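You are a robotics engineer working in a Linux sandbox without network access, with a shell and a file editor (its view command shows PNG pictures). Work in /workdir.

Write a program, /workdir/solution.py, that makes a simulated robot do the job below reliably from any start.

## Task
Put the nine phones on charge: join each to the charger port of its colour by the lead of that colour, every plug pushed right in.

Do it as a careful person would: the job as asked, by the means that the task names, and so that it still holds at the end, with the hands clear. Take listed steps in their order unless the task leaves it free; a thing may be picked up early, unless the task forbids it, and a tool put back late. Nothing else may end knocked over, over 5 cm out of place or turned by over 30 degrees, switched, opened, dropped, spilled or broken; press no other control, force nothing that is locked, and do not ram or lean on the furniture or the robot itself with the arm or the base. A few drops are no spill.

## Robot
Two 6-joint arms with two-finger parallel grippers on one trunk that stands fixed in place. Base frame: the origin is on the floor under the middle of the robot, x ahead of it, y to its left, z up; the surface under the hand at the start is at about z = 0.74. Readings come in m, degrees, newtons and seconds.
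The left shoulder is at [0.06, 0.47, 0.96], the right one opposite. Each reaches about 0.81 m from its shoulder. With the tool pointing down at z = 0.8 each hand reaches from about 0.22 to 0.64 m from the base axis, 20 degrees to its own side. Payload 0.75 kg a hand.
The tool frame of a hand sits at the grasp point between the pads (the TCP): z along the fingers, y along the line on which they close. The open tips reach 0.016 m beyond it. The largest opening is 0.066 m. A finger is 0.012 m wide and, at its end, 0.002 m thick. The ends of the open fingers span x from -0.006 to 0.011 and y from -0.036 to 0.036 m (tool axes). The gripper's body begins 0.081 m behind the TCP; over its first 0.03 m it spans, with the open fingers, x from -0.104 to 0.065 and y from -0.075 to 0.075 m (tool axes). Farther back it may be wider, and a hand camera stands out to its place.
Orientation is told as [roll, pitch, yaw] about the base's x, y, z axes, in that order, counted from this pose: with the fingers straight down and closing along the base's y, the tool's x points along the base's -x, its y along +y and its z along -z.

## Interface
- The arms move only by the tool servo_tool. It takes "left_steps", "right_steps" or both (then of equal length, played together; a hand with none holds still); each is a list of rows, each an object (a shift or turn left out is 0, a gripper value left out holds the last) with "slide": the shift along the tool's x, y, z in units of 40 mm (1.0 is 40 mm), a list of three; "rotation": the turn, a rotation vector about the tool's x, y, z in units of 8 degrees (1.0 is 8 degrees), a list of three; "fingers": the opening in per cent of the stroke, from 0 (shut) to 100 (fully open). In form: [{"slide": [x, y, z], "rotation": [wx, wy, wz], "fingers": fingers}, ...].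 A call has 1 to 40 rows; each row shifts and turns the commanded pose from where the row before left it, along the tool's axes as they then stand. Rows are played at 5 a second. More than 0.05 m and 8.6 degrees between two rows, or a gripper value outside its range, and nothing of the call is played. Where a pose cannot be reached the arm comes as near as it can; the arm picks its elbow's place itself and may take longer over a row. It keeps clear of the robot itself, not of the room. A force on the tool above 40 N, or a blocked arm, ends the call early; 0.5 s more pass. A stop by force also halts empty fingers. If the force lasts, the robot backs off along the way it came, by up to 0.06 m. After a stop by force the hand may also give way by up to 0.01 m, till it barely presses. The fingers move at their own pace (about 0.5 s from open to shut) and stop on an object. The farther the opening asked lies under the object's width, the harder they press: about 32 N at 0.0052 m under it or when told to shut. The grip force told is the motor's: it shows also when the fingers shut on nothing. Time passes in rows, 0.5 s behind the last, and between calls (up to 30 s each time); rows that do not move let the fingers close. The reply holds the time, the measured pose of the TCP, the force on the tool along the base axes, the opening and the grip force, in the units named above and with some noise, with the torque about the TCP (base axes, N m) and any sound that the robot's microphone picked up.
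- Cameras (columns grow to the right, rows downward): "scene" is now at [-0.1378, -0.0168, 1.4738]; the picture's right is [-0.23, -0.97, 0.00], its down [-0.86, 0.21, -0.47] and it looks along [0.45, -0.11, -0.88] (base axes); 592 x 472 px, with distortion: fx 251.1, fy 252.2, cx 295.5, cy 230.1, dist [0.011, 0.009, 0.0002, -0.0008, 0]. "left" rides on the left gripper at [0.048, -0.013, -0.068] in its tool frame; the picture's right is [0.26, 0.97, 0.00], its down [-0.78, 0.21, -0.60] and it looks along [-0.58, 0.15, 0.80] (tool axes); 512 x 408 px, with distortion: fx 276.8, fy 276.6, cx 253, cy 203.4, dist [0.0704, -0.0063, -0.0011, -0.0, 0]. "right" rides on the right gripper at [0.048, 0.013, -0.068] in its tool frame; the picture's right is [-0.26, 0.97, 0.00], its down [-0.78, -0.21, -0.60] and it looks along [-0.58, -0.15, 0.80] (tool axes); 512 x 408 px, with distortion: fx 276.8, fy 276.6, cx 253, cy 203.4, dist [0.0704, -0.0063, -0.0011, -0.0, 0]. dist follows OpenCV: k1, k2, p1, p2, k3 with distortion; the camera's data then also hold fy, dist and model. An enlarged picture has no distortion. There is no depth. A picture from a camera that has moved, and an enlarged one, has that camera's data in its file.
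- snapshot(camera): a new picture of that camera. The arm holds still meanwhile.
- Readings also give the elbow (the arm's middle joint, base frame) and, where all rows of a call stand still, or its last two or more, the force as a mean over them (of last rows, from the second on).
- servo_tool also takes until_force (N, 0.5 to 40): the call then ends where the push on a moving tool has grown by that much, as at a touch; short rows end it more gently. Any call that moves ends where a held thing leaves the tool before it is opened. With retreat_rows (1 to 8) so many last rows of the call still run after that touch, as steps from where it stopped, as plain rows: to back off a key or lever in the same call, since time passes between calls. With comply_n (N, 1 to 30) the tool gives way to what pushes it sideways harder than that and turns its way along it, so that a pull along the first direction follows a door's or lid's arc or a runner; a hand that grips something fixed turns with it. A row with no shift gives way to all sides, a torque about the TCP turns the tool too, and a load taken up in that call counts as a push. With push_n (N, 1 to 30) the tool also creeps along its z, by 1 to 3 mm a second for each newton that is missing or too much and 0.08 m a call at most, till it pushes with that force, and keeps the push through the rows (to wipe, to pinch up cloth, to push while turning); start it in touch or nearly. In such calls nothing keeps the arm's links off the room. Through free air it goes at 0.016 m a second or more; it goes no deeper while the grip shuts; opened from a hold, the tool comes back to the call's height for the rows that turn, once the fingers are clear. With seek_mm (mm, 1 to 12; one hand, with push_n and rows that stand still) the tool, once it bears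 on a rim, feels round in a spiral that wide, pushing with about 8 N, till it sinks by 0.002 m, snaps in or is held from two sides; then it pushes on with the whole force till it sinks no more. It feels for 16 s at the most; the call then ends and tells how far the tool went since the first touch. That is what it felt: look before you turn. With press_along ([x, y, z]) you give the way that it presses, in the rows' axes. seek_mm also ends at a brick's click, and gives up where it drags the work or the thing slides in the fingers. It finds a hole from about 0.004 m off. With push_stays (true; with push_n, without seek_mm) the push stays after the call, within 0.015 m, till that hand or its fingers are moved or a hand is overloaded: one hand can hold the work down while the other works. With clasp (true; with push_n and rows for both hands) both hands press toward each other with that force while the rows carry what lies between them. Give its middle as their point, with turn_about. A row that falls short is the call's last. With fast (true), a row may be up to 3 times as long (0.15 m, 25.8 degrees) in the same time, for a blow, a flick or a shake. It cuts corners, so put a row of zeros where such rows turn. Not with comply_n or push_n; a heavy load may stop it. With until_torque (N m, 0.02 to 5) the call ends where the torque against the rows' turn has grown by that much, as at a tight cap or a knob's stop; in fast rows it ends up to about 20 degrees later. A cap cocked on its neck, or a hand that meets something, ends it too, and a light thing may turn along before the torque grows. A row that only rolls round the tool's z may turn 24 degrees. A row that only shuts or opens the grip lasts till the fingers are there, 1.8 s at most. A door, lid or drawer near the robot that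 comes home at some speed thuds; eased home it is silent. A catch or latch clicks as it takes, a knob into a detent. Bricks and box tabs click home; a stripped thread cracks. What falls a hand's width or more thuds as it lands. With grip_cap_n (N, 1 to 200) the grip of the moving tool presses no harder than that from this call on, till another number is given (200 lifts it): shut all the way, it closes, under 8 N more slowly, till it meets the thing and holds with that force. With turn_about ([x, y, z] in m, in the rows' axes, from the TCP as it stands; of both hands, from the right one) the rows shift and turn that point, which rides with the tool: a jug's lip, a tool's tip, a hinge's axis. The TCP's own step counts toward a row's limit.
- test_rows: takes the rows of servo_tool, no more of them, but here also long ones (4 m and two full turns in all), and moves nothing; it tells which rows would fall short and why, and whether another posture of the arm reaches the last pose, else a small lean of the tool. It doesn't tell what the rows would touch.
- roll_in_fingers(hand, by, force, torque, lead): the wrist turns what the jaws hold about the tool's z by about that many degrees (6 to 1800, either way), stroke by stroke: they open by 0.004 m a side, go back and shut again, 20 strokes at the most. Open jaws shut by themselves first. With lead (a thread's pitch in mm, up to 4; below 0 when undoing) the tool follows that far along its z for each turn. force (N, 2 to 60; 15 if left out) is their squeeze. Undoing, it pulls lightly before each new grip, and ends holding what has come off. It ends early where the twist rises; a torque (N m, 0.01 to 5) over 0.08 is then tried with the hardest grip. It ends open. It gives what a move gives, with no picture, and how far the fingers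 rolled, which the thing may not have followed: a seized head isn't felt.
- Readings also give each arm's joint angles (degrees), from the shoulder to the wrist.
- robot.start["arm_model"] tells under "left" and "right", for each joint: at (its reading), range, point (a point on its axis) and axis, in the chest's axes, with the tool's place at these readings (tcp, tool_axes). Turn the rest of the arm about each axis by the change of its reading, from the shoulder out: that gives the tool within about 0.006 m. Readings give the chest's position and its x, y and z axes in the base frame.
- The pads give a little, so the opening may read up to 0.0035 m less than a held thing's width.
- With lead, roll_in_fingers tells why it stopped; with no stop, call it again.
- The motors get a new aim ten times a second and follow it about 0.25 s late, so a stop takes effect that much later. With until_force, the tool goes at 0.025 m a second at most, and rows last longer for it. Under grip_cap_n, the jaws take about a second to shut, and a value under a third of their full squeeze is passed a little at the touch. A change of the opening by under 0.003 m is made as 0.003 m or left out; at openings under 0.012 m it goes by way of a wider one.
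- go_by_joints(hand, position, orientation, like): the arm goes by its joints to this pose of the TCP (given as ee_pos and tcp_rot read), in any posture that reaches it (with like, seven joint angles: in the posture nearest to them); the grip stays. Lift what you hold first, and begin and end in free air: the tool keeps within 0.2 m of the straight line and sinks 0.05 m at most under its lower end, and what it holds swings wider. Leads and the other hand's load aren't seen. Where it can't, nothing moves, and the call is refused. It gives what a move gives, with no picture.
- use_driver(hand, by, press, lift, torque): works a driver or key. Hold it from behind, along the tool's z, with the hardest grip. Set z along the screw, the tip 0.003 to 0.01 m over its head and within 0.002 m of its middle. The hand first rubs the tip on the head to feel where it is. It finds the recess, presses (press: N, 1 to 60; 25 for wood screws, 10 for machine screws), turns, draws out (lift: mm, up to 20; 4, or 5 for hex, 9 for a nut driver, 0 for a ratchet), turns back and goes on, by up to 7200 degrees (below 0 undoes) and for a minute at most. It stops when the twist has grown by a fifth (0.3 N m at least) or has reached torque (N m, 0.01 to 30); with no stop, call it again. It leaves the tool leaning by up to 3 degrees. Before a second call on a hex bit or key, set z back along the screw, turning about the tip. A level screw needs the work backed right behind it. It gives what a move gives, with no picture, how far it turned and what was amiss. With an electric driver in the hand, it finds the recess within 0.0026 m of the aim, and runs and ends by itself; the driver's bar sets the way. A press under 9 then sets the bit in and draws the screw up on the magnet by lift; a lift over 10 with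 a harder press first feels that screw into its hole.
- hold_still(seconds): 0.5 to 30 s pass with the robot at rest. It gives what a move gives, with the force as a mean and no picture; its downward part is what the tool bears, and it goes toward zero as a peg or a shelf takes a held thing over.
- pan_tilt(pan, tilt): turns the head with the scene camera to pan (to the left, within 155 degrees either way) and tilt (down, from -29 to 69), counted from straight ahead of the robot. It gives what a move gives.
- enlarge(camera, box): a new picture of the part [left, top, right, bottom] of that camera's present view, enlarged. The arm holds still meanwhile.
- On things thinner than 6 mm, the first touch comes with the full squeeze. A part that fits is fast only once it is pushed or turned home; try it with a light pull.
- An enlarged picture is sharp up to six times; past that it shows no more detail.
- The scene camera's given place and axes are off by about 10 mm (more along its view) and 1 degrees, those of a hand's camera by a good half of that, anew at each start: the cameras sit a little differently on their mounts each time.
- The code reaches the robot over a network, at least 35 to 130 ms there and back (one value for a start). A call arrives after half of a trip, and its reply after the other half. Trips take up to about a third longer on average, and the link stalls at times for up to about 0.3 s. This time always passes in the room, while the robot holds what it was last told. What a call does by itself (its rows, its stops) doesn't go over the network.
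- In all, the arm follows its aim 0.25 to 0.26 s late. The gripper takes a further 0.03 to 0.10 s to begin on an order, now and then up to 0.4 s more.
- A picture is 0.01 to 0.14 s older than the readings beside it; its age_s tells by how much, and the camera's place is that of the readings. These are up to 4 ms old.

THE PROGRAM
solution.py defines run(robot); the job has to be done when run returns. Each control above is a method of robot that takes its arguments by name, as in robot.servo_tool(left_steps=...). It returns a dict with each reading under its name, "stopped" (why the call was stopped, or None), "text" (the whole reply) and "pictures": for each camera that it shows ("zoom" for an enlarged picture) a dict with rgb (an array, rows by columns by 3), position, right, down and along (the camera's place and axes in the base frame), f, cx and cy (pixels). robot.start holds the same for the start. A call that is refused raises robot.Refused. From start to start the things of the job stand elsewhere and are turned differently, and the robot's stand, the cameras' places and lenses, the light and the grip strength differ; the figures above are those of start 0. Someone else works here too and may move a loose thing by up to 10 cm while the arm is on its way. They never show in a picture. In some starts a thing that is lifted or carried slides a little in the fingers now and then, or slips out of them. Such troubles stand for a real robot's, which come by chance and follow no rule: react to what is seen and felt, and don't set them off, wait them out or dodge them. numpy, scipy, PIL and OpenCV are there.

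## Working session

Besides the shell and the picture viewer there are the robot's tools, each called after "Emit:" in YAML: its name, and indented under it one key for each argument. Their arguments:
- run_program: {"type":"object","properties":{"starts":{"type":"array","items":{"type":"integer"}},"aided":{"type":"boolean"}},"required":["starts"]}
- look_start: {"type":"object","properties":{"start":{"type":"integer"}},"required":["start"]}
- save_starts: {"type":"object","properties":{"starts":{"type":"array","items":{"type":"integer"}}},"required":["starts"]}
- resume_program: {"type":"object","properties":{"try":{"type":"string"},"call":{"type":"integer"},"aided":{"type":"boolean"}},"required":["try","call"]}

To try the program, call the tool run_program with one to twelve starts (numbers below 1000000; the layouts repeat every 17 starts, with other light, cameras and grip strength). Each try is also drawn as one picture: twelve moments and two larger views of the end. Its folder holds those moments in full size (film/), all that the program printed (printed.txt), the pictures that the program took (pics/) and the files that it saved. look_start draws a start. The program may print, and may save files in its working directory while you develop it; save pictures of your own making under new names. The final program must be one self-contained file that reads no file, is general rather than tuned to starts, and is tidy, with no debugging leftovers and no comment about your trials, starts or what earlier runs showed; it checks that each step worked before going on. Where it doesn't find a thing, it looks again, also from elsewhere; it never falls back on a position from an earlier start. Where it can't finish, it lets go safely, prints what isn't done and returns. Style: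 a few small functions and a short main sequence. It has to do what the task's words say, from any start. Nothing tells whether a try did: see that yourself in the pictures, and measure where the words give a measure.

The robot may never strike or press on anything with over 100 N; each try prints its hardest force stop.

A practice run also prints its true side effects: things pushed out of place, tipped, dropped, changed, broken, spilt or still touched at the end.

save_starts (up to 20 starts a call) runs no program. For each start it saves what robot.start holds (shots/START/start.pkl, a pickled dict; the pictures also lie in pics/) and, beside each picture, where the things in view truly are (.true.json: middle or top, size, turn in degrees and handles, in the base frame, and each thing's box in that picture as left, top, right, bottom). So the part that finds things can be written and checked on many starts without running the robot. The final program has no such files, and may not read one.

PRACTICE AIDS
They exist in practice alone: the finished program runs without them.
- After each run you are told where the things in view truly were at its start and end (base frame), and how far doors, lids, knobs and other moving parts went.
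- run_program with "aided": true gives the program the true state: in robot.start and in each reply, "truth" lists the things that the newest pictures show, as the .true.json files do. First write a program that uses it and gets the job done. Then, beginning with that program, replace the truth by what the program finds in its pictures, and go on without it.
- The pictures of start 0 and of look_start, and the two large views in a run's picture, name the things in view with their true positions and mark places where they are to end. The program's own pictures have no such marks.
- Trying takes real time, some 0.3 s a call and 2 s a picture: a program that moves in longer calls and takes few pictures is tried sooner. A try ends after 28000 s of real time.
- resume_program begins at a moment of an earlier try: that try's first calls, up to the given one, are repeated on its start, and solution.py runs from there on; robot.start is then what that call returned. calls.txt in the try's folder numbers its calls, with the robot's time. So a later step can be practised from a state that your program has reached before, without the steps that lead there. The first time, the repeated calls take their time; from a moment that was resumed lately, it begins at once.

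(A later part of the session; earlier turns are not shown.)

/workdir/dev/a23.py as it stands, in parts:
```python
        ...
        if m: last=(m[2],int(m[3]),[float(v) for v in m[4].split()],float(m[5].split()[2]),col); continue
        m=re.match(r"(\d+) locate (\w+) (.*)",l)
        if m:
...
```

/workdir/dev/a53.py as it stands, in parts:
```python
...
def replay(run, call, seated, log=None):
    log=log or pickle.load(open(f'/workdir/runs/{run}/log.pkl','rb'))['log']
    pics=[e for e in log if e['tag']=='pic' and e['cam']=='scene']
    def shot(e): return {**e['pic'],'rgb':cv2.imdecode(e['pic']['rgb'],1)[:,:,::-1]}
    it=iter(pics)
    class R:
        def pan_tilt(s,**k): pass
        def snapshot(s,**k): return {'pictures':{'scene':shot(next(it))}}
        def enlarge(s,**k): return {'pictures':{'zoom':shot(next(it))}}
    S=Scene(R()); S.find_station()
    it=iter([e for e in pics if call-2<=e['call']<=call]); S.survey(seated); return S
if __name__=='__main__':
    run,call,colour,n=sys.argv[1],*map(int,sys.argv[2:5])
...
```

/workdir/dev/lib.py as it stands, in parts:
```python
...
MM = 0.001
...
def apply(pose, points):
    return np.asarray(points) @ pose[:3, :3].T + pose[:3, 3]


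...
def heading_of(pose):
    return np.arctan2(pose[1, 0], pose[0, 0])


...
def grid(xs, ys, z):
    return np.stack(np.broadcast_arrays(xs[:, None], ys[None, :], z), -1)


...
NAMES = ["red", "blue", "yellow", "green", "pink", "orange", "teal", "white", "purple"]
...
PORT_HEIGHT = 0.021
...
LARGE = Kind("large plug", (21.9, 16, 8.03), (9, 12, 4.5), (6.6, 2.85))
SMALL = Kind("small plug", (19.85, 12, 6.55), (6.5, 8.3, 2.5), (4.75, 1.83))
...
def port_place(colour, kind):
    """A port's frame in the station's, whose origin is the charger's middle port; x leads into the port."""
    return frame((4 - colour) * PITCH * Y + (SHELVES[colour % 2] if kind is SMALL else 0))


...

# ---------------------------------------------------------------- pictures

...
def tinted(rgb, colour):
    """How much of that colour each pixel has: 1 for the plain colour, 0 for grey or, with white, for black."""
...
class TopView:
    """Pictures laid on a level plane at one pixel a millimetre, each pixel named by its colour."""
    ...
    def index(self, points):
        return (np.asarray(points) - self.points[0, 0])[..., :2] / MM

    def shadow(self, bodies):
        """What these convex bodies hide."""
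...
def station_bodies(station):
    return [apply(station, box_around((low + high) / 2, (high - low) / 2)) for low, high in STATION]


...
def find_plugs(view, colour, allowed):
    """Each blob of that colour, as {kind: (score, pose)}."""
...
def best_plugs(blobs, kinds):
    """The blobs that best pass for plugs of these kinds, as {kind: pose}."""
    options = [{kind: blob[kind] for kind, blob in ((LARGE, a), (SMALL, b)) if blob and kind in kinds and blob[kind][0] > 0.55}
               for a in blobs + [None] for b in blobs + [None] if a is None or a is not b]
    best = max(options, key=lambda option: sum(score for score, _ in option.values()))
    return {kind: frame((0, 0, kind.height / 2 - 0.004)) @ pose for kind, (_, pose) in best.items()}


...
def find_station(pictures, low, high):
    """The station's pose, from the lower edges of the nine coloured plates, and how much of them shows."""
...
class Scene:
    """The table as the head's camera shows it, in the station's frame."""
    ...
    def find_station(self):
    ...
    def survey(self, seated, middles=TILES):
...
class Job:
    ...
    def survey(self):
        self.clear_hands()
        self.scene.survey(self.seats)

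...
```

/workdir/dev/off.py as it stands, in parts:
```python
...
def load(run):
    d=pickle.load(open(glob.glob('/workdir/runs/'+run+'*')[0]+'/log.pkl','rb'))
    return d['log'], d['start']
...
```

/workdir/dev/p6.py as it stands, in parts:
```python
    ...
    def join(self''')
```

View /workdir/tmp/a.png

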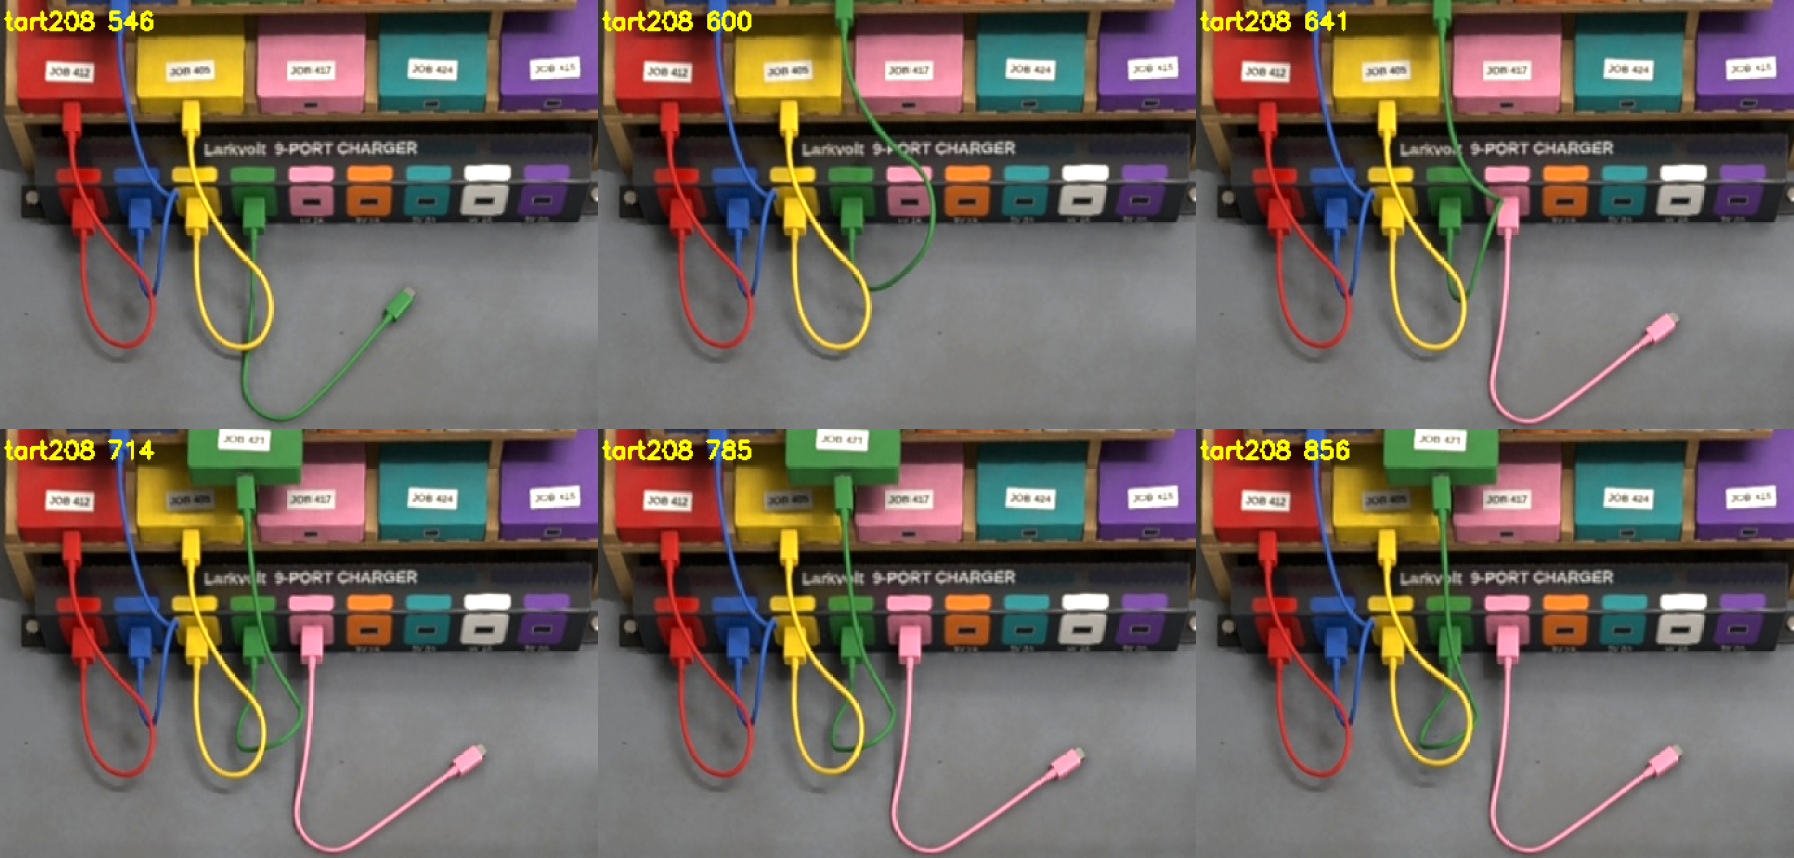

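```bash
cd /workdir/dev; cat lib.py; cat > a54.py <<'E'
"""a54.py RUNS: replay every locate and compare variants of the mask"""
import sys, re, pickle, glob, cv2, numpy as np
import lib; from lib import *
def shot(e): return {**e['pic'],'rgb':cv2.imdecode(e['pic']['rgb'],1)[:,:,::-1]}
def scenes(run):
    log=pickle.load(open(f'/workdir/runs/{run}/log.pkl','rb'))['log']
    pics=[e for e in log if e['tag']=='pic' and e['cam']=='scene']
    box={'it':iter(pics)}
    class R:
        def pan_tilt(s,**k): pass
        def snapshot(s,**k): return {'pictures':{'scene':shot(next(box['it']))}}
        def enlarge(s,**k): return {'pictures':{'zoom':shot(next(box['it']))}}
    S=Scene(R()); S.find_station()
    seated=[]; cur=None
    for line in open(f'/workdir/runs/{run}/log.txt'):
        m=re.match(r'(\d+) === JOIN (\w+)',line)
        if m: cur=NAMES.index(m[2])
        if re.match(r'\d+    IN ',line):
            seated.append((cur,LARGE) if (cur,LARGE) not in seated else (cur,SMALL))
        if re.match(r'\d+    pull 5',line) and (cur,LARGE) in seated: seated.remove((cur,LARGE))
        m=re.match(r'(\d+) locate (\w+) (.*)',line)
        if m:
            call=int(m[1]); sel=[e for e in pics if call-2<=e['call']<=call]
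            if len(sel)<3: continue
            box['it']=iter(sel); S.survey(seated)
            yield S,call,NAMES.index(m[2]),list(seated),m[3]
if __name__=='__main__':
    out=[]
    for run in sys.argv[2:]:
        for S,call,colour,seated,txt in scenes(run):
            v=S.view
            out.append(dict(run=run,call=call,colour=colour,seated=[(c,k.name) for c,k in seated],txt=txt,eye=v.eye,rgb=np.clip(v.rgb*100,0,255).astype('u1'),labels=v.labels.astype('i1'),open=np.packbits(S.open)))
        print(run,len(out),flush=True)
    pickle.dump(out,open(sys.argv[1],'wb'))
E
ls ../runs | tail -32; df -h /workdir | tail -1; free -g | head -2
```

```text
"""Join nine phones to a charger, each by the lead of its colour."""
from collections import Counter, namedtuple
from contextlib import suppress
from functools import partial

import cv2
import numpy as np
from scipy.optimize import least_squares
from scipy.spatial.transform import Rotation

MM = 0.001
X, Y, Z = np.eye(3)
inv, norm, rad = np.linalg.inv, np.linalg.norm, np.radians


class Trouble(Exception):
    """A step did not work out."""


# ---------------------------------------------------------------- geometry

def frame(position=(0, 0, 0), turn=(0, 0, 0)):
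    """A 4x4 pose from a position and a rotation vector."""
    pose = np.eye(4)
    pose[:3, :3] = cv2.Rodrigues(np.array(turn, float))[0]
    pose[:3, 3] = position
    return pose


def turn_of(pose):
    return cv2.Rodrigues(np.ascontiguousarray(pose[:3, :3]))[0][:, 0]


def frame_from_axes(position, axes):
    u, _, vt = np.linalg.svd(np.transpose(axes))
    pose = frame(position)
    pose[:3, :3] = u @ vt
    return pose


def apply(pose, points):
    return np.asarray(points) @ pose[:3, :3].T + pose[:3, 3]


def shifted(pose, shift):
    return frame(shift) @ pose


def between(a, b, share):
    pose = a @ frame(turn=share * turn_of(inv(a) @ b))
    pose[:3, 3] = a[:3, 3] + share * (b - a)[:3, 3]
    return pose


def heading_of(pose):
    return np.arctan2(pose[1, 0], pose[0, 0])


FINGERS_DOWN = np.diag([-1.0, 1.0, -1.0, 1.0])


def hand_pose(position, lean, heading=0.0):
    """The tool with its fingers leaning forward by `lean` degrees from straight down."""
    return frame(position, heading * Z) @ frame(turn=-rad(lean) * Y) @ FINGERS_DOWN


def difference(a, b):
    """Shift and turn from pose a to pose b, along the axes of a."""
    step = inv(a) @ b
    return np.r_[step[:3, 3], turn_of(step)]


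def level(pose):
    return frame(pose[:3, 3], heading_of(pose) * Z)


def grid(xs, ys, z):
    return np.stack(np.broadcast_arrays(xs[:, None], ys[None, :], z), -1)


def box_around(point, half):
    return point + np.array([[x, y, z] for x in (-1, 1) for y in (-1, 1) for z in (-1, 1)]) * half


# ---------------------------------------------------------------- arms

STROKE = 0.066
JOINTS = [0, 1, 3, 4, 5, 6]
STIFFNESS = np.array([100.0, 200.0, 215.0, 67.0, 123.0, 60.0])   # N m per radian
STICKY = np.array([1, 1, 1, 0, 0, 0])                            # joints whose friction is worth leading
SCATTER = rad([0.06, 0.12, 0.17, 0.3, 0.3, 0.3])                 # how well a joint repeats


class Chain:
    """Kinematics of one arm. The true joint angles are the motors' plus `offsets`."""

    def __init__(self, start, side):
        model = start["arm_model"][side]
        chest = frame_from_axes(start["chest position"], start["chest axes"])
        self.zero, self.offsets = rad(model["at"])[JOINTS], np.zeros(6)
        self.low, self.high = rad(model["range"])[JOINTS].T
        self.low[2:5], self.high[3] = rad([22, -135, 9]), rad(135)   # keep off the stretched elbow and wrist
        self.points = apply(chest, model["point"])[JOINTS]
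        axes = np.array(model["axis"])[JOINTS] @ chest[:3, :3].T
        self.axes = axes / norm(axes, axis=1)[:, None]
        self.tool = chest @ frame_from_axes(model["tcp"], model["tool_axes"])

    def forward(self, q):
        """The tool's pose and the Jacobian."""
        pose, axes, points = np.eye(4), [], []
        for axis, point, angle in zip(self.axes, self.points, q + self.offsets - self.zero):
            axes.append(pose[:3, :3] @ axis)
            points.append(apply(pose, point))
            joint = frame(turn=axis * angle)
            joint[:3, 3] = point - joint[:3, :3] @ point
            pose = pose @ joint
        pose = pose @ self.tool
        return pose, np.r_[np.cross(axes, pose[:3, 3] - points).T, np.transpose(axes)]

    def inverse(self, goal, q):
        """The joint angles near q that reach the goal, or None."""
        for _ in range(25):
            pose, jacobian = self.forward(q)
            error = np.r_[(goal - pose)[:3, 3], turn_of(goal @ inv(pose))]
            step = np.linalg.solve(jacobian.T @ jacobian + 1e-6 * np.eye(6), jacobian.T @ error)
            q = q + step * min(1, 0.5 / (np.abs(step).max() + 1e-12))
            if np.abs(error).max() < 1e-4:
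                return q
        return None

    def solve(self, goal):
        """The joint angles for the goal with the elbow up and the wrist bent down, or None."""
        outward = apply(goal, -0.2 * Z) - self.points[1]
        if norm(outward) > 0.63:
            return None
        bearing = np.arctan2(outward[1], outward[0])
        roll = (np.pi - np.arctan2(-goal[0, 1], goal[1, 1]) + bearing) % (2 * np.pi) - np.pi
        q = self.inverse(goal, np.r_[bearing, rad([25, 100, 0, 50]), roll])
        if q is not None and q[4] < 0:
            q = q + [0, 0, 0, np.pi, -2 * q[4], np.pi]
        return None if q is None else (q + np.pi) % (2 * np.pi) - np.pi

    def margin(self, q):
        """Degrees to the nearest limit of a joint."""
        return -90.0 if q is None else np.degrees(np.minimum(q - self.low, self.high - q).min())


class Arm:
    """One arm, with the command that it trails and the play that its joints have."""

    def __init__(self, robot, side):
        self.robot, self.side, self.sign = robot, side, 1 if side == "left" else -1
        self.motors, self.chain = Chain(robot.start, side), Chain(robot.start, side)
        self.friction = rad([[0, 0.27], [-1.0, 0.72], [-0.45, 0.42], [0, 0], [0, 0], [0, 0]])
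        self.doubt = np.array([np.diag(rad([0.3, 0.12]) ** 2)] * 6)
        self.snaps = self.pops = 0   # how often a plug was heard to latch, and to come out again
        self.read(robot.start)
        self.aim = self.goal = self.q

    @property
    def pose(self):
        return self.chain.forward(self.q)[0]

    def read(self, reply):
        self.reply = reply #DBG
        turn = Rotation.from_euler("xyz", reply[self.side + "_tcp_rot"], degrees=True).as_rotvec()
        self.q = rad(reply[self.side + "_joint angles"])[JOINTS]
        self.refine(frame(reply[self.side + "_ee_pos"], turn) @ FINGERS_DOWN)
        self.width, self.load = reply[self.side + "_width"], norm(reply[self.side + "_contact_force"])
        self.snaps += (reply.get("heard") or "").count("snap")
        self.pops += (reply.get("heard") or "").count("pop")

    def refine(self, reading):
        """Take the joint angles from a reading of the tool's pose, which is the finer of the two."""
        finer = self.motors.inverse(reading, self.q)
        if finer is not None and np.abs(finer - self.q).max() < rad(3):
            self.q = finer

    def anchor(self, q):
        """Give the arm an absolute command, as the robot may have dropped the last one."""
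        command, self.goal = q + self.lead(0), q
        pose = self.motors.forward(command)[0]
        angles = Rotation.from_matrix((pose @ FINGERS_DOWN)[:3, :3]).as_euler("xyz", degrees=True)
        try:
            self.read(self.robot.go_by_joints(hand=self.side, position=pose[:3, 3].tolist(), orientation=angles.tolist(),
                                              like=np.insert(np.degrees(command), 2, 0).tolist()))
            self.aim = command
        except self.robot.Refused:
            say('ANCHOR REFUSED') #DBG
            self.glide(command, 3)

    def relax(self):
        """Bring the command back to where the arm is."""
        self.anchor(self.q)

    def give_up(self, reason):
        self.aim = self.q
        self.relax()
        raise Trouble("the %s arm %s" % (self.side, reason))

    def rows(self, path):
        """The rows that take the command through these joint angles."""
        rows, last = [], self.motors.forward(self.aim)[0]
        for q in path:
            pose = self.motors.forward(q)[0]
            step = difference(last, pose)
            for parts in range(int(max(norm(step[:3]) / 0.049, norm(step[3:]) / rad(8.4))) + 1, 0, -1):
                stop = between(last, pose, 1 / parts)
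                step, last = difference(last, stop), stop
                rows.append({"slide": (step[:3] / 0.04).tolist(), "rotation": (step[3:] / rad(8)).tolist()})
        return rows

    def play(self, path, opening=None):
        """Send the arm through these joint angles, one per row."""
        rows = self.rows(path)
        self.aim = path[-1]
        if opening is not None:
            rows[0]["fingers"] = min(100, opening / STROKE * 100)
        for first in range(0, len(rows), 40):
            before = self.q #DBG
            reply = self.robot.servo_tool(**{self.side + "_steps": rows[first:first + 40]})
            self.read(reply)
            note('play', side=self.side, path=np.array(path), q0=before, q=self.q, t=reply['time']) #DBG
            if reply["stopped"]:
                say('STOPPED', reply["stopped"]) #DBG
                self.give_up("was stopped")

    def reach(self, goal, near=None):
        q = self.chain.solve(goal) if near is None else self.chain.inverse(goal, near)
        if self.chain.margin(q) < 0.3:
            raise Trouble("a pose is out of the %s arm's reach" % self.side)
        return q

    def eased(self, pose):
        """This pose, turned as little as it takes for the joints to reach it with ease."""
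        outward = pose[:2, 3] - self.chain.points[0, :2]
        easy = hand_pose(pose[:3, 3], np.interp(norm(outward), (0.25, 0.7), (0, 55)), np.arctan2(outward[1], outward[0]))
        for share in np.linspace(0, 1, 13):
            if self.chain.margin(self.chain.solve(between(pose, easy, share))) > 4:
                break
        return between(pose, easy, share)

    def at_height(self, pose, z):
        return self.eased(shifted(pose, (z - pose[2, 3]) * Z))

    def strain(self, *poses):
        """0 if the joints reach all these poses with ease, more near their limits, infinite beyond."""
        margin = 90
        for pose in poses:
            margin = min(margin, self.chain.margin(self.chain.solve(pose)))
            if margin < 3:
                return np.inf
        return max(0, 12 - margin) / 5

    def lead(self, way):
        """How far the command has to lie from joints that are to move this way."""
        return self.friction[:, 0] + way * self.friction[:, 1]

    def learn(self, way, travel):
        """A Kalman step on each joint's sag and friction."""
        self.doubt[:, 0, 0] += (0.01 * travel + rad(0.02)) ** 2
        seen = np.c_[np.ones(6), way]
        reach = np.einsum("jab,jb->ja", self.doubt, seen)
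        gain = reach / ((seen * reach).sum(1) + SCATTER ** 2)[:, None]
        gain[(way == 0) & (STICKY == 1)] = 0
        self.friction += gain * np.clip(self.aim - self.q - self.lead(way), -rad(1), rad(1))[:, None]
        self.doubt -= gain[:, :, None] * reach[:, None, :]

    def move(self, *goals, step=0.04, opening=None):
        """Go through free air to each goal in turn; the joints take the straight way."""
        begin, path = self.q, [self.goal]
        for goal in goals:
            q, apart = self.reach(goal), difference(self.chain.forward(path[-1])[0], goal)
            count = int(max(norm(apart[:3]) / step, norm(apart[3:]) / rad(7), np.abs(q - path[-1]).max() / rad(10))) + 1
            path += list(np.linspace(path[-1], q, count + 1)[1:])
        way = np.sign(path[-1] - path[-2]) * (np.abs(path[-1] - path[-2]) > rad(0.3)) * STICKY
        self.goal = path[-1]
        self.play([q + self.lead(0) for q in path[1:-1]] + [self.goal + self.lead(way)], opening)
        if norm(difference(self.pose, goals[-1]) * [1, 1, 1, 0.2, 0.2, 0.2]) > 0.03:
            say('SHORT', np.degrees(self.q - self.goal)) #DBG
            self.give_up("fell short")
        self.learn(way, np.abs(self.q - begin).max())

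    def glide(self, command, rows=1):
        rows = max(rows, int(np.abs(command - self.aim).max() / rad(2)) + 1)
        self.play(list(np.linspace(self.aim, command, rows + 1)[1:]))

    def nudge(self, goal, free=True):
        """A short, exact move."""
        self.goal = self.reach(goal, self.q)
        way = np.sign(self.goal - self.q) * (np.abs(self.goal - self.q) > rad(0.015)) * STICKY
        self.glide(self.goal + self.lead(way))
        if free:
            self.learn(way, 0)

    def bearing(self, q, way, force):
        """The command that presses from these joint angles with that force, while the tool moves this way."""
        jacobian = self.chain.forward(q)[1]
        way = np.clip(np.linalg.solve(jacobian, np.r_[way, 0, 0, 0]) / 0.3, -1, 1) * STICKY
        return q + self.lead(way) + jacobian[:3].T @ force / STIFFNESS

    def push(self, goal, along, force):
        """Bear toward the goal: the command lies as far beyond it as this force bends the joints.

        Past 21 N such a command would count as a blocked arm, so the robot's own pressing adds the rest."""
        self.goal = self.reach(goal, self.q)
        if force <= 21:
            self.glide(self.bearing(self.goal, along, along * force), 2)
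        else:
            rows = {self.side + "_steps": [{"slide": [0, 0, 0]}] * 5}
            self.read(self.robot.servo_tool(**rows, push_n=force - 8, press_along=(along @ self.pose[:3, :3]).tolist()))

    def fingers(self, opening):
        """Set the opening, in metres."""
        self.play([self.aim] * 3, opening)
        if opening == 0 or abs(self.width - opening) > 2 * MM:
            self.read(self.robot.hold_still(seconds=0.5))


# ---------------------------------------------------------------- the things

TABLE = 0.74
NAMES = ["red", "blue", "yellow", "green", "pink", "orange", "teal", "white", "purple"]
WHITE, WOOD = NAMES.index("white"), len(NAMES)
# Colours in units of the grey mat: the nine leads, then the wood.
TINTS = np.array([[1.66, 0.4, 0.33], [0.55, 0.9, 1.6], [2.04, 1.71, 0.3], [0.67, 1.3, 0.67], [2.1, 1.35, 1.55],
                  [2.0, 1.02, 0.3], [0.37, 1.12, 1.11], [2.2, 2.2, 2.15], [1.08, 0.7, 1.39], [1.35, 1.08, 0.81]])
PITCH = 0.043
SPAN = 0.045   # how far to the right of the large plug the small one comes to lie
BEND = np.array([-0.14, -0.021, 0])   # and where, from there, the middle of the cable does
PORT_HEIGHT = 0.021
PLATE = 0.013   # how far a charger port's coloured plate reaches below it
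SHELVES = np.array([[0.041, 0, 0.034], [0.0815, 0, 0.0715]])   # from a charger port to the phone above it
# Outline of a fingertip in the tool frame, with y counted outward from the opening.
FINGER = np.array([[-17, 3.1, -14], [-6, 0, 16], [3.8, 0, 16.3], [3.8, 1.55, 16.3], [6.5, 9, 1]]) * MM
# More corners of a finger, farther up, and those of its knuckle.
SHANK = np.array([[-25, 5, -40], [-15, 35, -40], [13, 26, -30], [13.5, 5.8, -45]]) * MM
KNUCKLE = np.array([[x, y, z] for x, z in ((0, -45), (21, -45), (22, -54)) for y in (6, 20)]) * MM
# The charger and the two shelves in the station's frame, and the robot's foot in the base frame, as boxes.
STATION = np.array([[[0, -222, -21], [33, 222, 18]], [[35, -222, -21], [250, 222, 39]], [[78, -178, 39], [250, 178, 78]]]) * MM
< truncated lines 341-1411 >
...rouble("the %s lead is not in view" % NAMES[colour])

    def locate(self, colour):
        """Where the loose plugs of a lead lie; a lead that is all loose may show no more than its cable."""
        self.survey()
        plugs = self.scene.plugs(colour, self.loose(colour))
        if not plugs and (len(self.loose(colour)) == 1 or next(self.scene.cable(colour), None) is None):
            plugs = self.search(colour)
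        say('locate', NAMES[colour], {k.name: (p[:2, 3] * 1e3, round(np.degrees(heading_of(p)))) for k, p in plugs.items()}) #DBG
        return plugs

    def table_grips(self, kind, place):
        return {**self.left.table_grips(kind, place), **self.right.table_grips(kind, place)}

    def port_grips(self, colour, kind):
        return {**self.left.port_grips(colour, kind), **self.right.port_grips(colour, kind)}

    def spot_grips(self, kind, place):
        """The grips with which a thing can be laid down here with ease."""
        key = kind, place.round(3).tobytes()
            self.known[key] = {(hand, lean): cost for (hand, lean), cost in self.table_grips(kind, place).items()
                               if hand.strain(hand.station @ place @ grip_pose(kind, lean)) < 1}

    def handles(self, colour, kind, place):
        """What each grip on a plug costs; it counts against the grip if cables lie close or it has failed before."""
        extra = self.scene.hemmed(colour, kind, place) + 2 * self.snags[colour, kind]
        return {grip: cost + extra + self.snags[colour, kind, grip] for grip, cost in self.table_grips(kind, place).items()}

    def pick(self, colour, kind, place, wanted):
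        hand, lean = grip = cheapest(common(self.handles(colour, kind, place), wanted))
        self.clear_hands(hand)
        self.snags.update([(colour, kind), (colour, kind, grip)])
        if kind is CABLE:
            hand.pick_cable(colour, place, lean)
        else:
            hand.pick(colour, kind, place, lean, wanted)
        self.snags[colour, kind] = self.snags[colour, LARGE] = 0
        self.snags[colour, kind, grip] -= 1
        return hand

    def takers(self, colour):
        """The hands that can bring a lead to its port; the right one can always pass it on."""
        costs = self.port_grips(colour, LARGE)
        return {hand for (hand, _), cost in costs.items() if cost < max(2, min(costs.values()) + 0.1)} | {self.right}

    def way_on(self, x, y, wanted, takers, strip):
        """What it costs to go on from a lead whose large plug lies here, if that strip before the charger is needed first."""
        grips = self.spot_grips(LARGE, lying(LARGE, x, y))
        if not any(hand in takers for hand, _ in grips):
            return 60
        if strip is None:
            return min(common(grips, wanted).values(), default=12)
        return min(common(grips, wanted).values(), default=4) + 6 * (abs(y) < FRONT) + 25 * (strip[0] - 0.025 < y < FRONT + 0.03)

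    def holds_on(self, colour, plugs):
        """The ways to take a lead up: the cost, the kind and place of the hold, and where that is to lie from the large plug's spot.

        The cable serves where the large plug is hard to get at, and to turn over a lead that lies upside down."""
        holds = [(0, LARGE, plugs[LARGE], frame())] if LARGE in plugs and not upside_down(plugs) else []
        for rank, place in enumerate(self.scene.cable(colour)):
            holds += [(3 + rank / 3, CABLE, place @ frame(turn=turn * Z), frame(BEND, (turn + (upside_down(plugs) - 0.5) * np.pi) * Z))
                      for turn in (0, np.pi)]
        return holds

    def best_spot(self, colour, kind, handles, offset, strip=None):
        """Where best to lay the hold on a lead that is taken with one of these grips, or None."""
        wanted = self.port_grips(colour, LARGE)
        takers = self.takers(colour) if strip else {hand for hand, _ in wanted}
        taken = min([port_place(*plug)[1, 3] - 0.07 for plug in self.seats], default=1)
        spots = [(x, y) for x, y in SPOTS if handles and not taken < y < FRONT + 0.03]
        best = np.inf, None
        for least, x, y in sorted((self.scene.crowding(colour, x, y) + abs(x + 0.06) * 2 + abs(y) * 2, x, y) for x, y in spots):
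            goal = lying(kind, x, y) @ offset
            ways = common(handles, self.spot_grips(kind, goal)) if least < best[0] else {}
            if ways:
                cost = least + min(ways.values()) + self.way_on(x, y, wanted, takers, strip)
                best = min(best, (cost, goal), key=lambda option: option[0])
        return best[1]

    def plan_relay(self, colour, plugs, strip):
        """The kind and place of the hold by which to take a lead, and where to lay that."""
        holds = [(extra, self.handles(colour, kind, place), kind, place, offset)
                 for extra, kind, place, offset in self.holds_on(colour, plugs)]
        for _, handles, kind, place, offset in sorted(holds, key=lambda hold: hold[0] + min(hold[1].values(), default=np.inf)):
            goal = self.best_spot(colour, kind, handles, offset, strip)
            if goal is not None:
                say('relay', NAMES[colour], strip and np.round(strip, 2), kind.name, 'FLIP' * bool(upside_down(plugs)), place[:2, 3] * 1e3, round(np.degrees(heading_of(place))), '->', goal[:2, 3] * 1e3, round(np.degrees(heading_of(goal)))) #DBG
                return kind, place, goal
        raise Trouble("no hand can take the %s lead" % NAMES[colour])

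    def check_carry(self, hand, colour):
        hand.check_grip(colour)
        if self.plugs_out():
            raise Trouble("the %s lead has pulled out a plug" % NAMES[colour])

    def relay(self, colour, plugs, strip=None):
        """Lay a lead somewhere better: outside that strip, or else within reach of a hand that can plug it in."""
        kind, place, goal = self.plan_relay(colour, plugs, strip)
        hand = self.pick(colour, kind, place, self.spot_grips(kind, goal))
        hand.carry(goal)
        self.check_carry(hand, colour)
        hand.set_down(goal)

    def in_reach(self, colour, plugs):
        takers = self.takers(colour)
        return any(hand in takers for kind, plug in plugs.items() for hand, _ in self.table_grips(kind, plug))

    def park_lead(self, colour, strip):
        """Lay a lead outside a strip before the charger, where it needs no handing over from left to right any more."""
        for _ in range(4):
            plugs = self.locate(colour)
            if self.in_reach(colour, plugs) and colour not in self.scene.lying_in(strip):
                return
            self.relay(colour, plugs, strip)

    def clear(self, strip, but):
        """Park the loose leads that reach into a strip before the charger."""
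        self.survey()
        for colour in self.scene.lying_in(strip):
            if colour != but and len(self.loose(colour)) == 2 and self.snags[colour, "parking"] < 3:
                self.snags[colour, "parking"] += 1
                self.park_lead(colour, strip)
                self.snags[colour, "parking"] = 0

    def sort_leads(self):
        """While the middle is free, pass to the right hand the leads whose ports only it can reach."""
        self.survey()
        for colour in range(9):
            if not self.in_reach(colour, self.scene.plugs(colour, self.loose(colour))):
                self.clear(self.middle, colour)
                self.park_lead(colour, self.middle)

    def lay_before_port(self, hand, colour, back=0.0):
        """Let the held lead down before its ports, till its small plug is seen to lie on the free side."""
        place = shifted(before_port(colour, LARGE, hand.aside(colour) * MM), -back * X)
        for margin in (0.03, 0.05, 0.08):
            hand.carry(place, margin)
            self.check_carry(hand, colour)
            self.scene.survey(self.seats, [place[1, 3]])
            if self.scene.shows_right_of(colour, place[1, 3] - 0.04):
                return hand
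            say('CROSSED') #DBG
        self.snags.update([(colour, "crossed")] + 4 * [(colour, LARGE, (hand, hand.lean))])
        if self.snags[colour, "crossed"] < 3:
            raise Trouble("the %s lead lies crossed" % NAMES[colour])
        return hand

    def fetch_lead(self, colour):
        """Take a loose lead by its large plug and bring it before its ports."""
        y, wanted = port_place(colour, LARGE)[1, 3], self.port_grips(colour, LARGE)
        self.clear((min(y - 0.145, self.middle[0]), y + 0.02), colour)
        for bearable in (6, 6, 7, 10, 20):
            plugs = self.locate(colour)
            handles = self.handles(colour, LARGE, plugs[LARGE]) if LARGE in plugs and not upside_down(plugs) else {}
            if min(common(handles, wanted).values(), default=np.inf) < bearable:
                return self.lay_before_port(self.pick(colour, LARGE, plugs[LARGE], wanted), colour)
            self.relay(colour, plugs)
        raise Trouble("the %s lead cannot be brought to its port" % NAMES[colour])

    def fetch_end(self, colour, kind):
        """Take the loose plug of a lead whose other end is in, and raise it to its port's height."""
        home, wanted = before_port(colour, kind), self.port_grips(colour, kind)
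        self.snags[colour, "end"] += 1
        place = self.locate(colour)[kind]
        if not common(self.table_grips(kind, place), wanted):
            hand = self.pick(colour, kind, place, self.table_grips(kind, home))
            hand.move(hand.eased(shifted(hand.pose, 0.03 * Z)), shifted(hand.station @ home @ inv(hand.held), 0.03 * Z), step=0.02)
            hand.set_down(home)
            place = home
        hand = self.pick(colour, kind, place, wanted)
        hand.home, self.snags[colour, "end"] = home, 0
        hand.move(hand.eased(shifted(hand.pose, (-0.005, 0, port_place(colour, kind)[2, 3] + PORT_HEIGHT))), step=0.02)
        return hand

    def regrip(self, colour, kind, plug):
        """Take hold of a plug that is in its port."""
        hand, lean, _ = self.seats[colour, kind]
        self.clear_hands(hand)
        hand.hover(kind, plug, lean)
        hand.home = before_port(colour, kind)
        hand.grasp(colour, kind, plug, lean)
        return hand

    def verify(self, colour, kind, trusting=True):
        """Look whether a plug is in its seat; one that is half out is pushed again."""
        hand, _, seat = self.seats[colour, kind]
        plug = hand.find_seated(colour, kind, seat, trusting)
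        if plug is None:
            say('GONE', plug_name(colour, kind), trusting) #DBG
            self.note_seat(colour, kind, None)
        elif difference(seat, plug)[0] < -3.5 * MM:
            say('AJAR', plug_name(colour, kind)) #DBG
            self.regrip(colour, kind, plug).press(seat, (0, 0))
            hand.let_go()

    def verify_all(self):
        """If a plug was heard to come out, look at those that were in till it is found."""
        for trusting in (True, False):
            for (colour, kind), (hand, lean, seat) in reversed(self.seats.items()):
                if self.plugs_out():
                    self.clear_hands(hand)
                    hand.hover(kind, seat, lean)
                    self.verify(colour, kind, trusting)
        self.false_alarms += self.plugs_out()

    def push_in(self, hand, colour):
        kind = hand.kind
        self.note_seat(colour, kind, hand.insert(colour))
        hand.let_go()
        self.verify(colour, kind)

    def lay_anew(self, colour):
        """Take out the large plug of a lead whose small one cannot be taken up, and lay that lead again, farther back.

        A small plug is never pulled: its phone would come along."""
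        seat, self.snags[colour, "end"] = self.seats[colour, LARGE].pose, 0
        hand = self.regrip(colour, LARGE, seat)
        hand.pull_out(seat)
        self.note_seat(colour, LARGE, None)
        hand.move(hand.eased(hand.pose_for(seat, (-25, -70, 0))), step=0.02)
        self.push_in(self.lay_before_port(hand, colour, 0.025), colour)

    def next_lead(self):
        """The leftmost lead that is not joined, or None. One that goes on failing is left for the end, and then given up."""
        waiting = [colour for colour in range(9) if self.loose(colour) and self.snags[colour, "steps"] < 2 * STEPS]
        return min(waiting, key=lambda colour: self.snags[colour, "steps"] >= STEPS, default=None) if self.patience else None

    def work_on(self, colour):
        """Do the next step that a lead needs."""
        say('=== JOIN', NAMES[colour], self.left.reply['time'], self.right.reply['time']) #DBG
        loose = self.loose(colour)
        self.snags[colour, "steps"] += 1
        if len(loose) == 2:
            self.push_in(self.fetch_lead(colour), colour)
        elif loose == [SMALL] and self.snags[colour, "end"] >= 3:
            self.lay_anew(colour)
        else:
            self.push_in(self.fetch_end(colour, *loose), colour)

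    def attempt(self, step, *arguments, tries=5):
        """Do a step; after trouble, clear the hands away and begin it again. Tells whether it was done."""
        for _ in range(min(tries, self.patience)):
            try:
                step(*arguments)
                return True
            except self.troubles as trouble:
                say('TROUBLE', trouble) #DBG
                print("Trouble: %s." % trouble)
                self.patience -= 1
                self.withdraw()
        return False

    def withdraw(self):
        for hand in self.hands * 2:
            with suppress(*self.troubles):
                hand.withdraw()

    def report(self):
        for colour, kind in PLUGS:
            if (colour, kind) not in self.seats:
                print("Not done: %s is not in its port." % plug_name(colour, kind))
        if self.plugs_out():
            print("Not done: a plug was heard to come out again.")


def run(robot):
    job = Job(robot)
    if job.attempt(job.find_station) and all(job.attempt(job.calibrate, hand) for hand in job.hands):
        job.attempt(job.sort_leads)
        for colour in iter(job.next_lead, None):
            job.attempt(job.work_on, colour, tries=1)
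            job.attempt(job.verify_all)
    job.withdraw()
    job.report()
def say(*a): pass
U = np.array([1e3, 1e3, 1e3, 57.3, 57.3, 57.3])
def note(*a, **k): pass
031_start78
032_start78
033_start78
034_start78
035_start77
035_start85
036_start100
036_start95
036_start96
036_start99
037_start106
037_start115
037_start118
037_start99
038_start103
038_start104
038_start107
038_start110
039_start0
039_start4
040_start200
040_start201
040_start202
040_start203
041_start204
041_start205
041_start206
041_start207
042_start208
042_start209
042_start210
042_start211
/dev/vda        252G  9.1G   73G  12% /
               total        used        free      shared  buff/cache   available
Mem:               3           0           3           0           0           3
```

```bash
cd /workdir/dev; cat > a55.py <<'E'
"""a55.py RUNS: dump every locate view (compressed)"""
import sys, pickle, cv2, numpy as np
from a54 import *
out=[]
for run in sys.argv[2:]:
    for S,call,colour,seated,txt in scenes(run):
        v=S.view
        out.append(dict(run=run,call=call,colour=colour,seated=[(c,k.name) for c,k in seated],txt=txt,eye=v.eye,
            rgb=cv2.imencode('.png',np.clip(v.rgb*80,0,255).astype('u1'))[1],labels=cv2.imencode('.png',(v.labels+1).astype('u1'))[1]))
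    print(run,len(out),flush=True)
pickle.dump(out,open(sys.argv[1],'wb'))
E
(OMP_NUM_THREADS=1 python a55.py ../tmp/loc1.pkl 042_start208 042_start209 042_start210 042_start211 038_start103 038_start104 > ../tmp/l1.txt 2>&1 &
OMP_NUM_THREADS=1 python a55.py ../tmp/loc2.pkl 037_start99 037_start106 037_start115 037_start118 036_start95 036_start96 036_start100 > ../tmp/l2.txt 2>&1; wait); sleep 5; cat ../tmp/l1.txt ../tmp/l2.txt; ls -la ../tmp/loc*
```

```text
042_start208 32
042_start209 69
042_start210 103
042_start211 131
038_start103 167
038_start104 205
037_start99 29
037_start106 57
037_start115 88
037_start118 120
036_start95 154
036_start96 195
036_start100 237
-rw-r--r-- 1 agent agent 165063203 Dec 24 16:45 ../tmp/loc1.pkl
-rw-r--r-- 1 agent agent 202334518 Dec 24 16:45 ../tmp/loc2.pkl
```

```bash
cd /workdir/dev; cat > a56.py <<'E'
"""compare mask variants on dumped views"""
import sys, pickle, cv2, numpy as np, collections
import lib; from lib import *
PTS=grid(np.arange(-.28,.32,MM),np.arange(-.62,.62,MM),0.004-PORT_HEIGHT)
def view_of(e):
    v=TopView.__new__(TopView); v.points=PTS; v.eye=e['eye']; v.rgb=cv2.imdecode(e['rgb'],1).astype('f4')/80; v.labels=cv2.imdecode(e['labels'],0).astype(int)-1
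    return v
K={LARGE.name:LARGE,SMALL.name:SMALL}
class Fake: pass
def run_variant(v,colour,seated,frac,sleeve):
    parts=lambda k:[k.body]+[k.sleeve]*sleeve
    op=~v.shadow(station_bodies(np.eye(4))+[apply(port_place(c,k),p) for c,k in seated for p in parts(k)])
    if frac:
        t=tinted(v.rgb,colour); op=op&(t>frac*cv2.dilate(t,np.ones((5,5),np.uint8)))
    blobs=find_plugs(v,colour,op); loose=[k for k in (LARGE,SMALL) if (colour,k) not in seated]
    best=best_plugs(blobs,loose)
    sc={k:[b[k][0] for b in blobs if np.allclose(b[k][1][:2,3],p[:2,3])][0] for k,p in best.items()}
    return loose,best,sc
if __name__=='__main__':
    res=[]
    for e in pickle.load(open(sys.argv[1],'rb')):
        v=view_of(e); seated=[(c,K[k]) for c,k in e['seated']]; r={}
        for var in ((0,0),(0,1),(.3,1),(.45,1)):
            loose,best,sc=run_variant(v,e['colour'],seated,*var)
            r[var]={k.name:(best[k][0,3]*1e3,best[k][1,3]*1e3,np.degrees(heading_of(best[k])),sc[k]) for k in best}
        res.append((e['run'],e['call'],e['colour'],[k.name for k in loose],r))
    pickle.dump(res,open(sys.argv[2],'wb'))
E
time (OMP_NUM_THREADS=1 python a56.py ../tmp/loc1.pkl ../tmp/r1.pkl & OMP_NUM_THREADS=1 python a56.py ../tmp/loc2.pkl ../tmp/r2.pkl; wait); sleep 3
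cat > a57.py <<'E'
import pickle, numpy as np, collections
from lib import NAMES
res=pickle.load(open('../tmp/r1.pkl','rb'))+pickle.load(open('../tmp/r2.pkl','rb'))
V=list(res[0][4])
for var in V:
    miss=sum(len(l)-len(r[var]) for _,_,_,l,r in res); s=np.array([p[3] for *_,r in res for p in r[var].values()])
    by={NAMES[c]:round(np.mean([p[3] for _,_,cc,_,r in res if cc==c for p in r[var].values()]),2) for c in range(9)}
    print(var,'missing',miss,'score pct',np.percentile(s,[1,5,25,50]).round(2),by)
for run,call,c,l,r in res:
    for k in l:
        ps=[r[v].get(k) for v in V]
        if any(p is None for p in ps) or max(np.hypot(p[0]-ps[0][0],p[1]-ps[0][1]) for p in ps)>6:
            print(run,call,NAMES[c],k[:5],' | '.join('-' if p is None else '%d %d %d %.2f'%p for p in ps))
E
python a57.py
```

```text
(0, 0) missing 13 score pct [0.63 0.73 0.83 0.86] {'red': np.float64(0.87), 'blue': np.float64(0.86), 'yellow': np.float64(0.85), 'green': np.float64(0.86), 'pink': np.float64(0.75), 'orange': np.float64(0.86), 'teal': np.float64(0.87), 'white': np.float64(0.79), 'purple': np.float64(0.86)}
(0, 1) missing 14 score pct [0.63 0.73 0.83 0.86] {'red': np.float64(0.87), 'blue': np.float64(0.86), 'yellow': np.float64(0.85), 'green': np.float64(0.86), 'pink': np.float64(0.75), 'orange': np.float64(0.86), 'teal': np.float64(0.87), 'white': np.float64(0.79), 'purple': np.float64(0.86)}
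(0.3, 1) missing 11 score pct [0.64 0.75 0.83 0.86] {'red': np.float64(0.87), 'blue': np.float64(0.87), 'yellow': np.float64(0.86), 'green': np.float64(0.86), 'pink': np.float64(0.8), 'orange': np.float64(0.86), 'teal': np.float64(0.86), 'white': np.float64(0.79), 'purple': np.float64(0.87)}
(0.45, 1) missing 9 score pct [0.64 0.75 0.83 0.86] {'red': np.float64(0.87), 'blue': np.float64(0.87), 'yellow': np.float64(0.88), 'green': np.float64(0.86), 'pink': np.float64(0.86), 'orange': np.float64(0.86), 'teal': np.float64(0.85), 'white': np.float64(0.79), 'purple': np.float64(0.85)}
042_start208 101 orange small - | - | - | -
042_start208 641 pink small -92 -101 114 0.65 | -92 -101 114 0.65 | -77 -126 -54 0.77 | -77 -126 -54 0.85
042_start208 650 pink small -92 -101 114 0.65 | -92 -101 114 0.65 | -77 -126 -54 0.76 | -77 -126 -54 0.86
042_start208 659 pink small -91 -103 114 0.67 | -91 -103 114 0.67 | -77 -126 -54 0.77 | -77 -126 -54 0.86
042_start208 714 pink small -94 -98 102 0.55 | -94 -98 102 0.55 | -79 -128 -54 0.77 | -79 -128 -54 0.85
042_start208 722 pink small - | - | -78 -127 -48 0.77 | -80 -128 -54 0.85
042_start208 730 pink small -95 -99 108 0.57 | -95 -99 108 0.57 | -79 -128 -54 0.77 | -80 -128 -54 0.85
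042_start208 785 pink small -96 -99 102 0.58 | -96 -99 102 0.58 | -83 -129 -59 0.77 | -82 -128 -54 0.84
042_start208 794 pink small -96 -99 102 0.58 | -96 -99 102 0.58 | -83 -129 -59 0.78 | -82 -128 -54 0.85
042_start208 803 pink small -94 -108 114 0.70 | -94 -108 114 0.70 | -83 -129 -59 0.78 | -82 -128 -54 0.85
042_start208 856 pink small - | - | -80 -129 -54 0.77 | -80 -128 -54 0.86
042_start208 864 pink small -14 0 0 0.56 | - | -80 -129 -54 0.77 | -80 -128 -54 0.85
037_start106 74 orange small - | - | - | -
036_start95 144 teal small - | - | - | -
036_start95 157 teal small - | - | - | -
036_start95 167 teal small - | - | - | -
036_start100 94 orange large 192 -488 -180 0.74 | 192 -488 -180 0.74 | 193 -488 -180 0.75 | 219 -490 -12 0.80
036_start100 94 orange small - | - | - | -
036_start100 114 orange small - | - | - | -
036_start100 718 orange small - | - | - | 219 -487 29 0.77
036_start100 741 orange small - | - | - | -
036_start100 755 orange small - | - | - | 219 -487 29 0.77
036_start100 769 orange small - | - | - | -
real	3m29.231s
user	6m26.365s
sys	0m0.656s
```

```bash
cd /workdir/dev; cat > a58.py <<'E'
import sys, glob, pickle, cv2, numpy as np
import lib; from lib import *
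from tools import load
def first(run):
    z=sorted(glob.glob(f'/workdir/runs/{run}/pics/*_zoom.png')); sc=sorted(glob.glob(f'/workdir/runs/{run}/pics/*_scene.png'))
    it=iter([load(p[:-4]) for p in z[:4]]); 
    class R:
        def pan_tilt(s,**k): pass
        def snapshot(s,**k): return {'pictures':{'scene':load(sc[-1][:-4] if len(sc)<3 else sc[1][:-4])}}
        def enlarge(s,**k): return {'pictures':{'zoom':next(it)}}
    S=Scene(R()); S.find_station(); it=iter([load(p[:-4]) for p in z[1:4]]); S.survey([]); return S
for run in sys.argv[1:]:
    S=first(run); v=S.view; line=[]
    for c in (2,4,7):
        t=tinted(v.rgb,c)
        if c==7: t=t-0.46
        for op in (S.open,S.open&(t>.45*cv2.dilate(t,np.ones((5,5),np.uint8)))):
            b=find_plugs(v,c,op); best=best_plugs(b,[LARGE,SMALL])
            line.append('/'.join('%.2f'%[x[k][0] for x in b if np.allclose(x[k][1][:2,3],p[:2,3])][0] for k,p in best.items())+'(%d)'%len(b))
        line.append('|')
    print(run,' '.join(line),flush=True)
E
ls ../runs/040_start200/pics | head -12; python a58.py $(ls ../runs | grep -E '^04[012]')
```

```text
000_left.json
000_left.png
000_right.json
000_right.png
000_scene.json
000_scene.png
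007_scene.json
007_scene.png
008_zoom.json
008_zoom.png
009_zoom.json
009_zoom.png
040_start200 0.85/0.78(2) 0.90/0.84(2) | 0.79/0.76(2) 0.91/0.91(2) | 0.86/0.85(3) 0.85/0.84(2) |
040_start201 0.89/0.85(2) 0.91/0.88(2) | 0.78/0.77(2) 0.90/0.91(2) | 0.89/0.87(5) 0.88/0.86(4) |
040_start202 0.91/0.91(2) 0.91/0.91(2) | 0.81/0.77(4) 0.86/0.83(2) | 0.82/0.83(3) 0.82/0.81(3) |
040_start203 0.89/0.85(3) 0.90/0.87(2) | 0.86/0.81(2) 0.92/0.86(2) | 0.80/0.79(3) 0.74/0.72(2) |
041_start204 0.87/0.85(2) 0.89/0.84(2) | 0.81/0.78(3) 0.91/0.86(2) | 0.82/0.81(2) 0.78/0.77(2) |
041_start205 0.87/0.84(2) 0.89/0.87(2) | 0.79/0.78(2) 0.90/0.89(2) | 0.85/0.84(3) 0.84/0.83(3) |
041_start206 0.88/0.88(2) 0.91/0.88(2) | 0.82/0.79(2) 0.88/0.86(2) | 0.83/0.83(3) 0.79/0.80(2) |
041_start207 0.91/0.88(2) 0.90/0.88(2) | 0.82/0.78(2) 0.90/0.87(2) | 0.80/0.80(3) 0.79/0.79(3) |
042_start208 0.89/0.87(2) 0.91/0.87(2) | 0.77/0.77(2) 0.87/0.87(2) | 0.83/0.83(3) 0.81/0.81(2) |
042_start209 0.88/0.85(4) 0.90/0.86(2) | 0.78/0.71(3) 0.88/0.70(2) | 0.85/0.81(3) 0.85/0.81(2) |
042_start210 0.87/0.85(2) 0.88/0.87(2) | 0.75/0.77(2) 0.78/0.85(2) | 0.84/0.84(5) 0.83/0.82(2) |
042_start211 0.86/0.83(2) 0.90/0.89(2) | 0.80/0.77(2) 0.88/0.89(2) | 0.86/0.83(2) 0.85/0.82(2) |
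```

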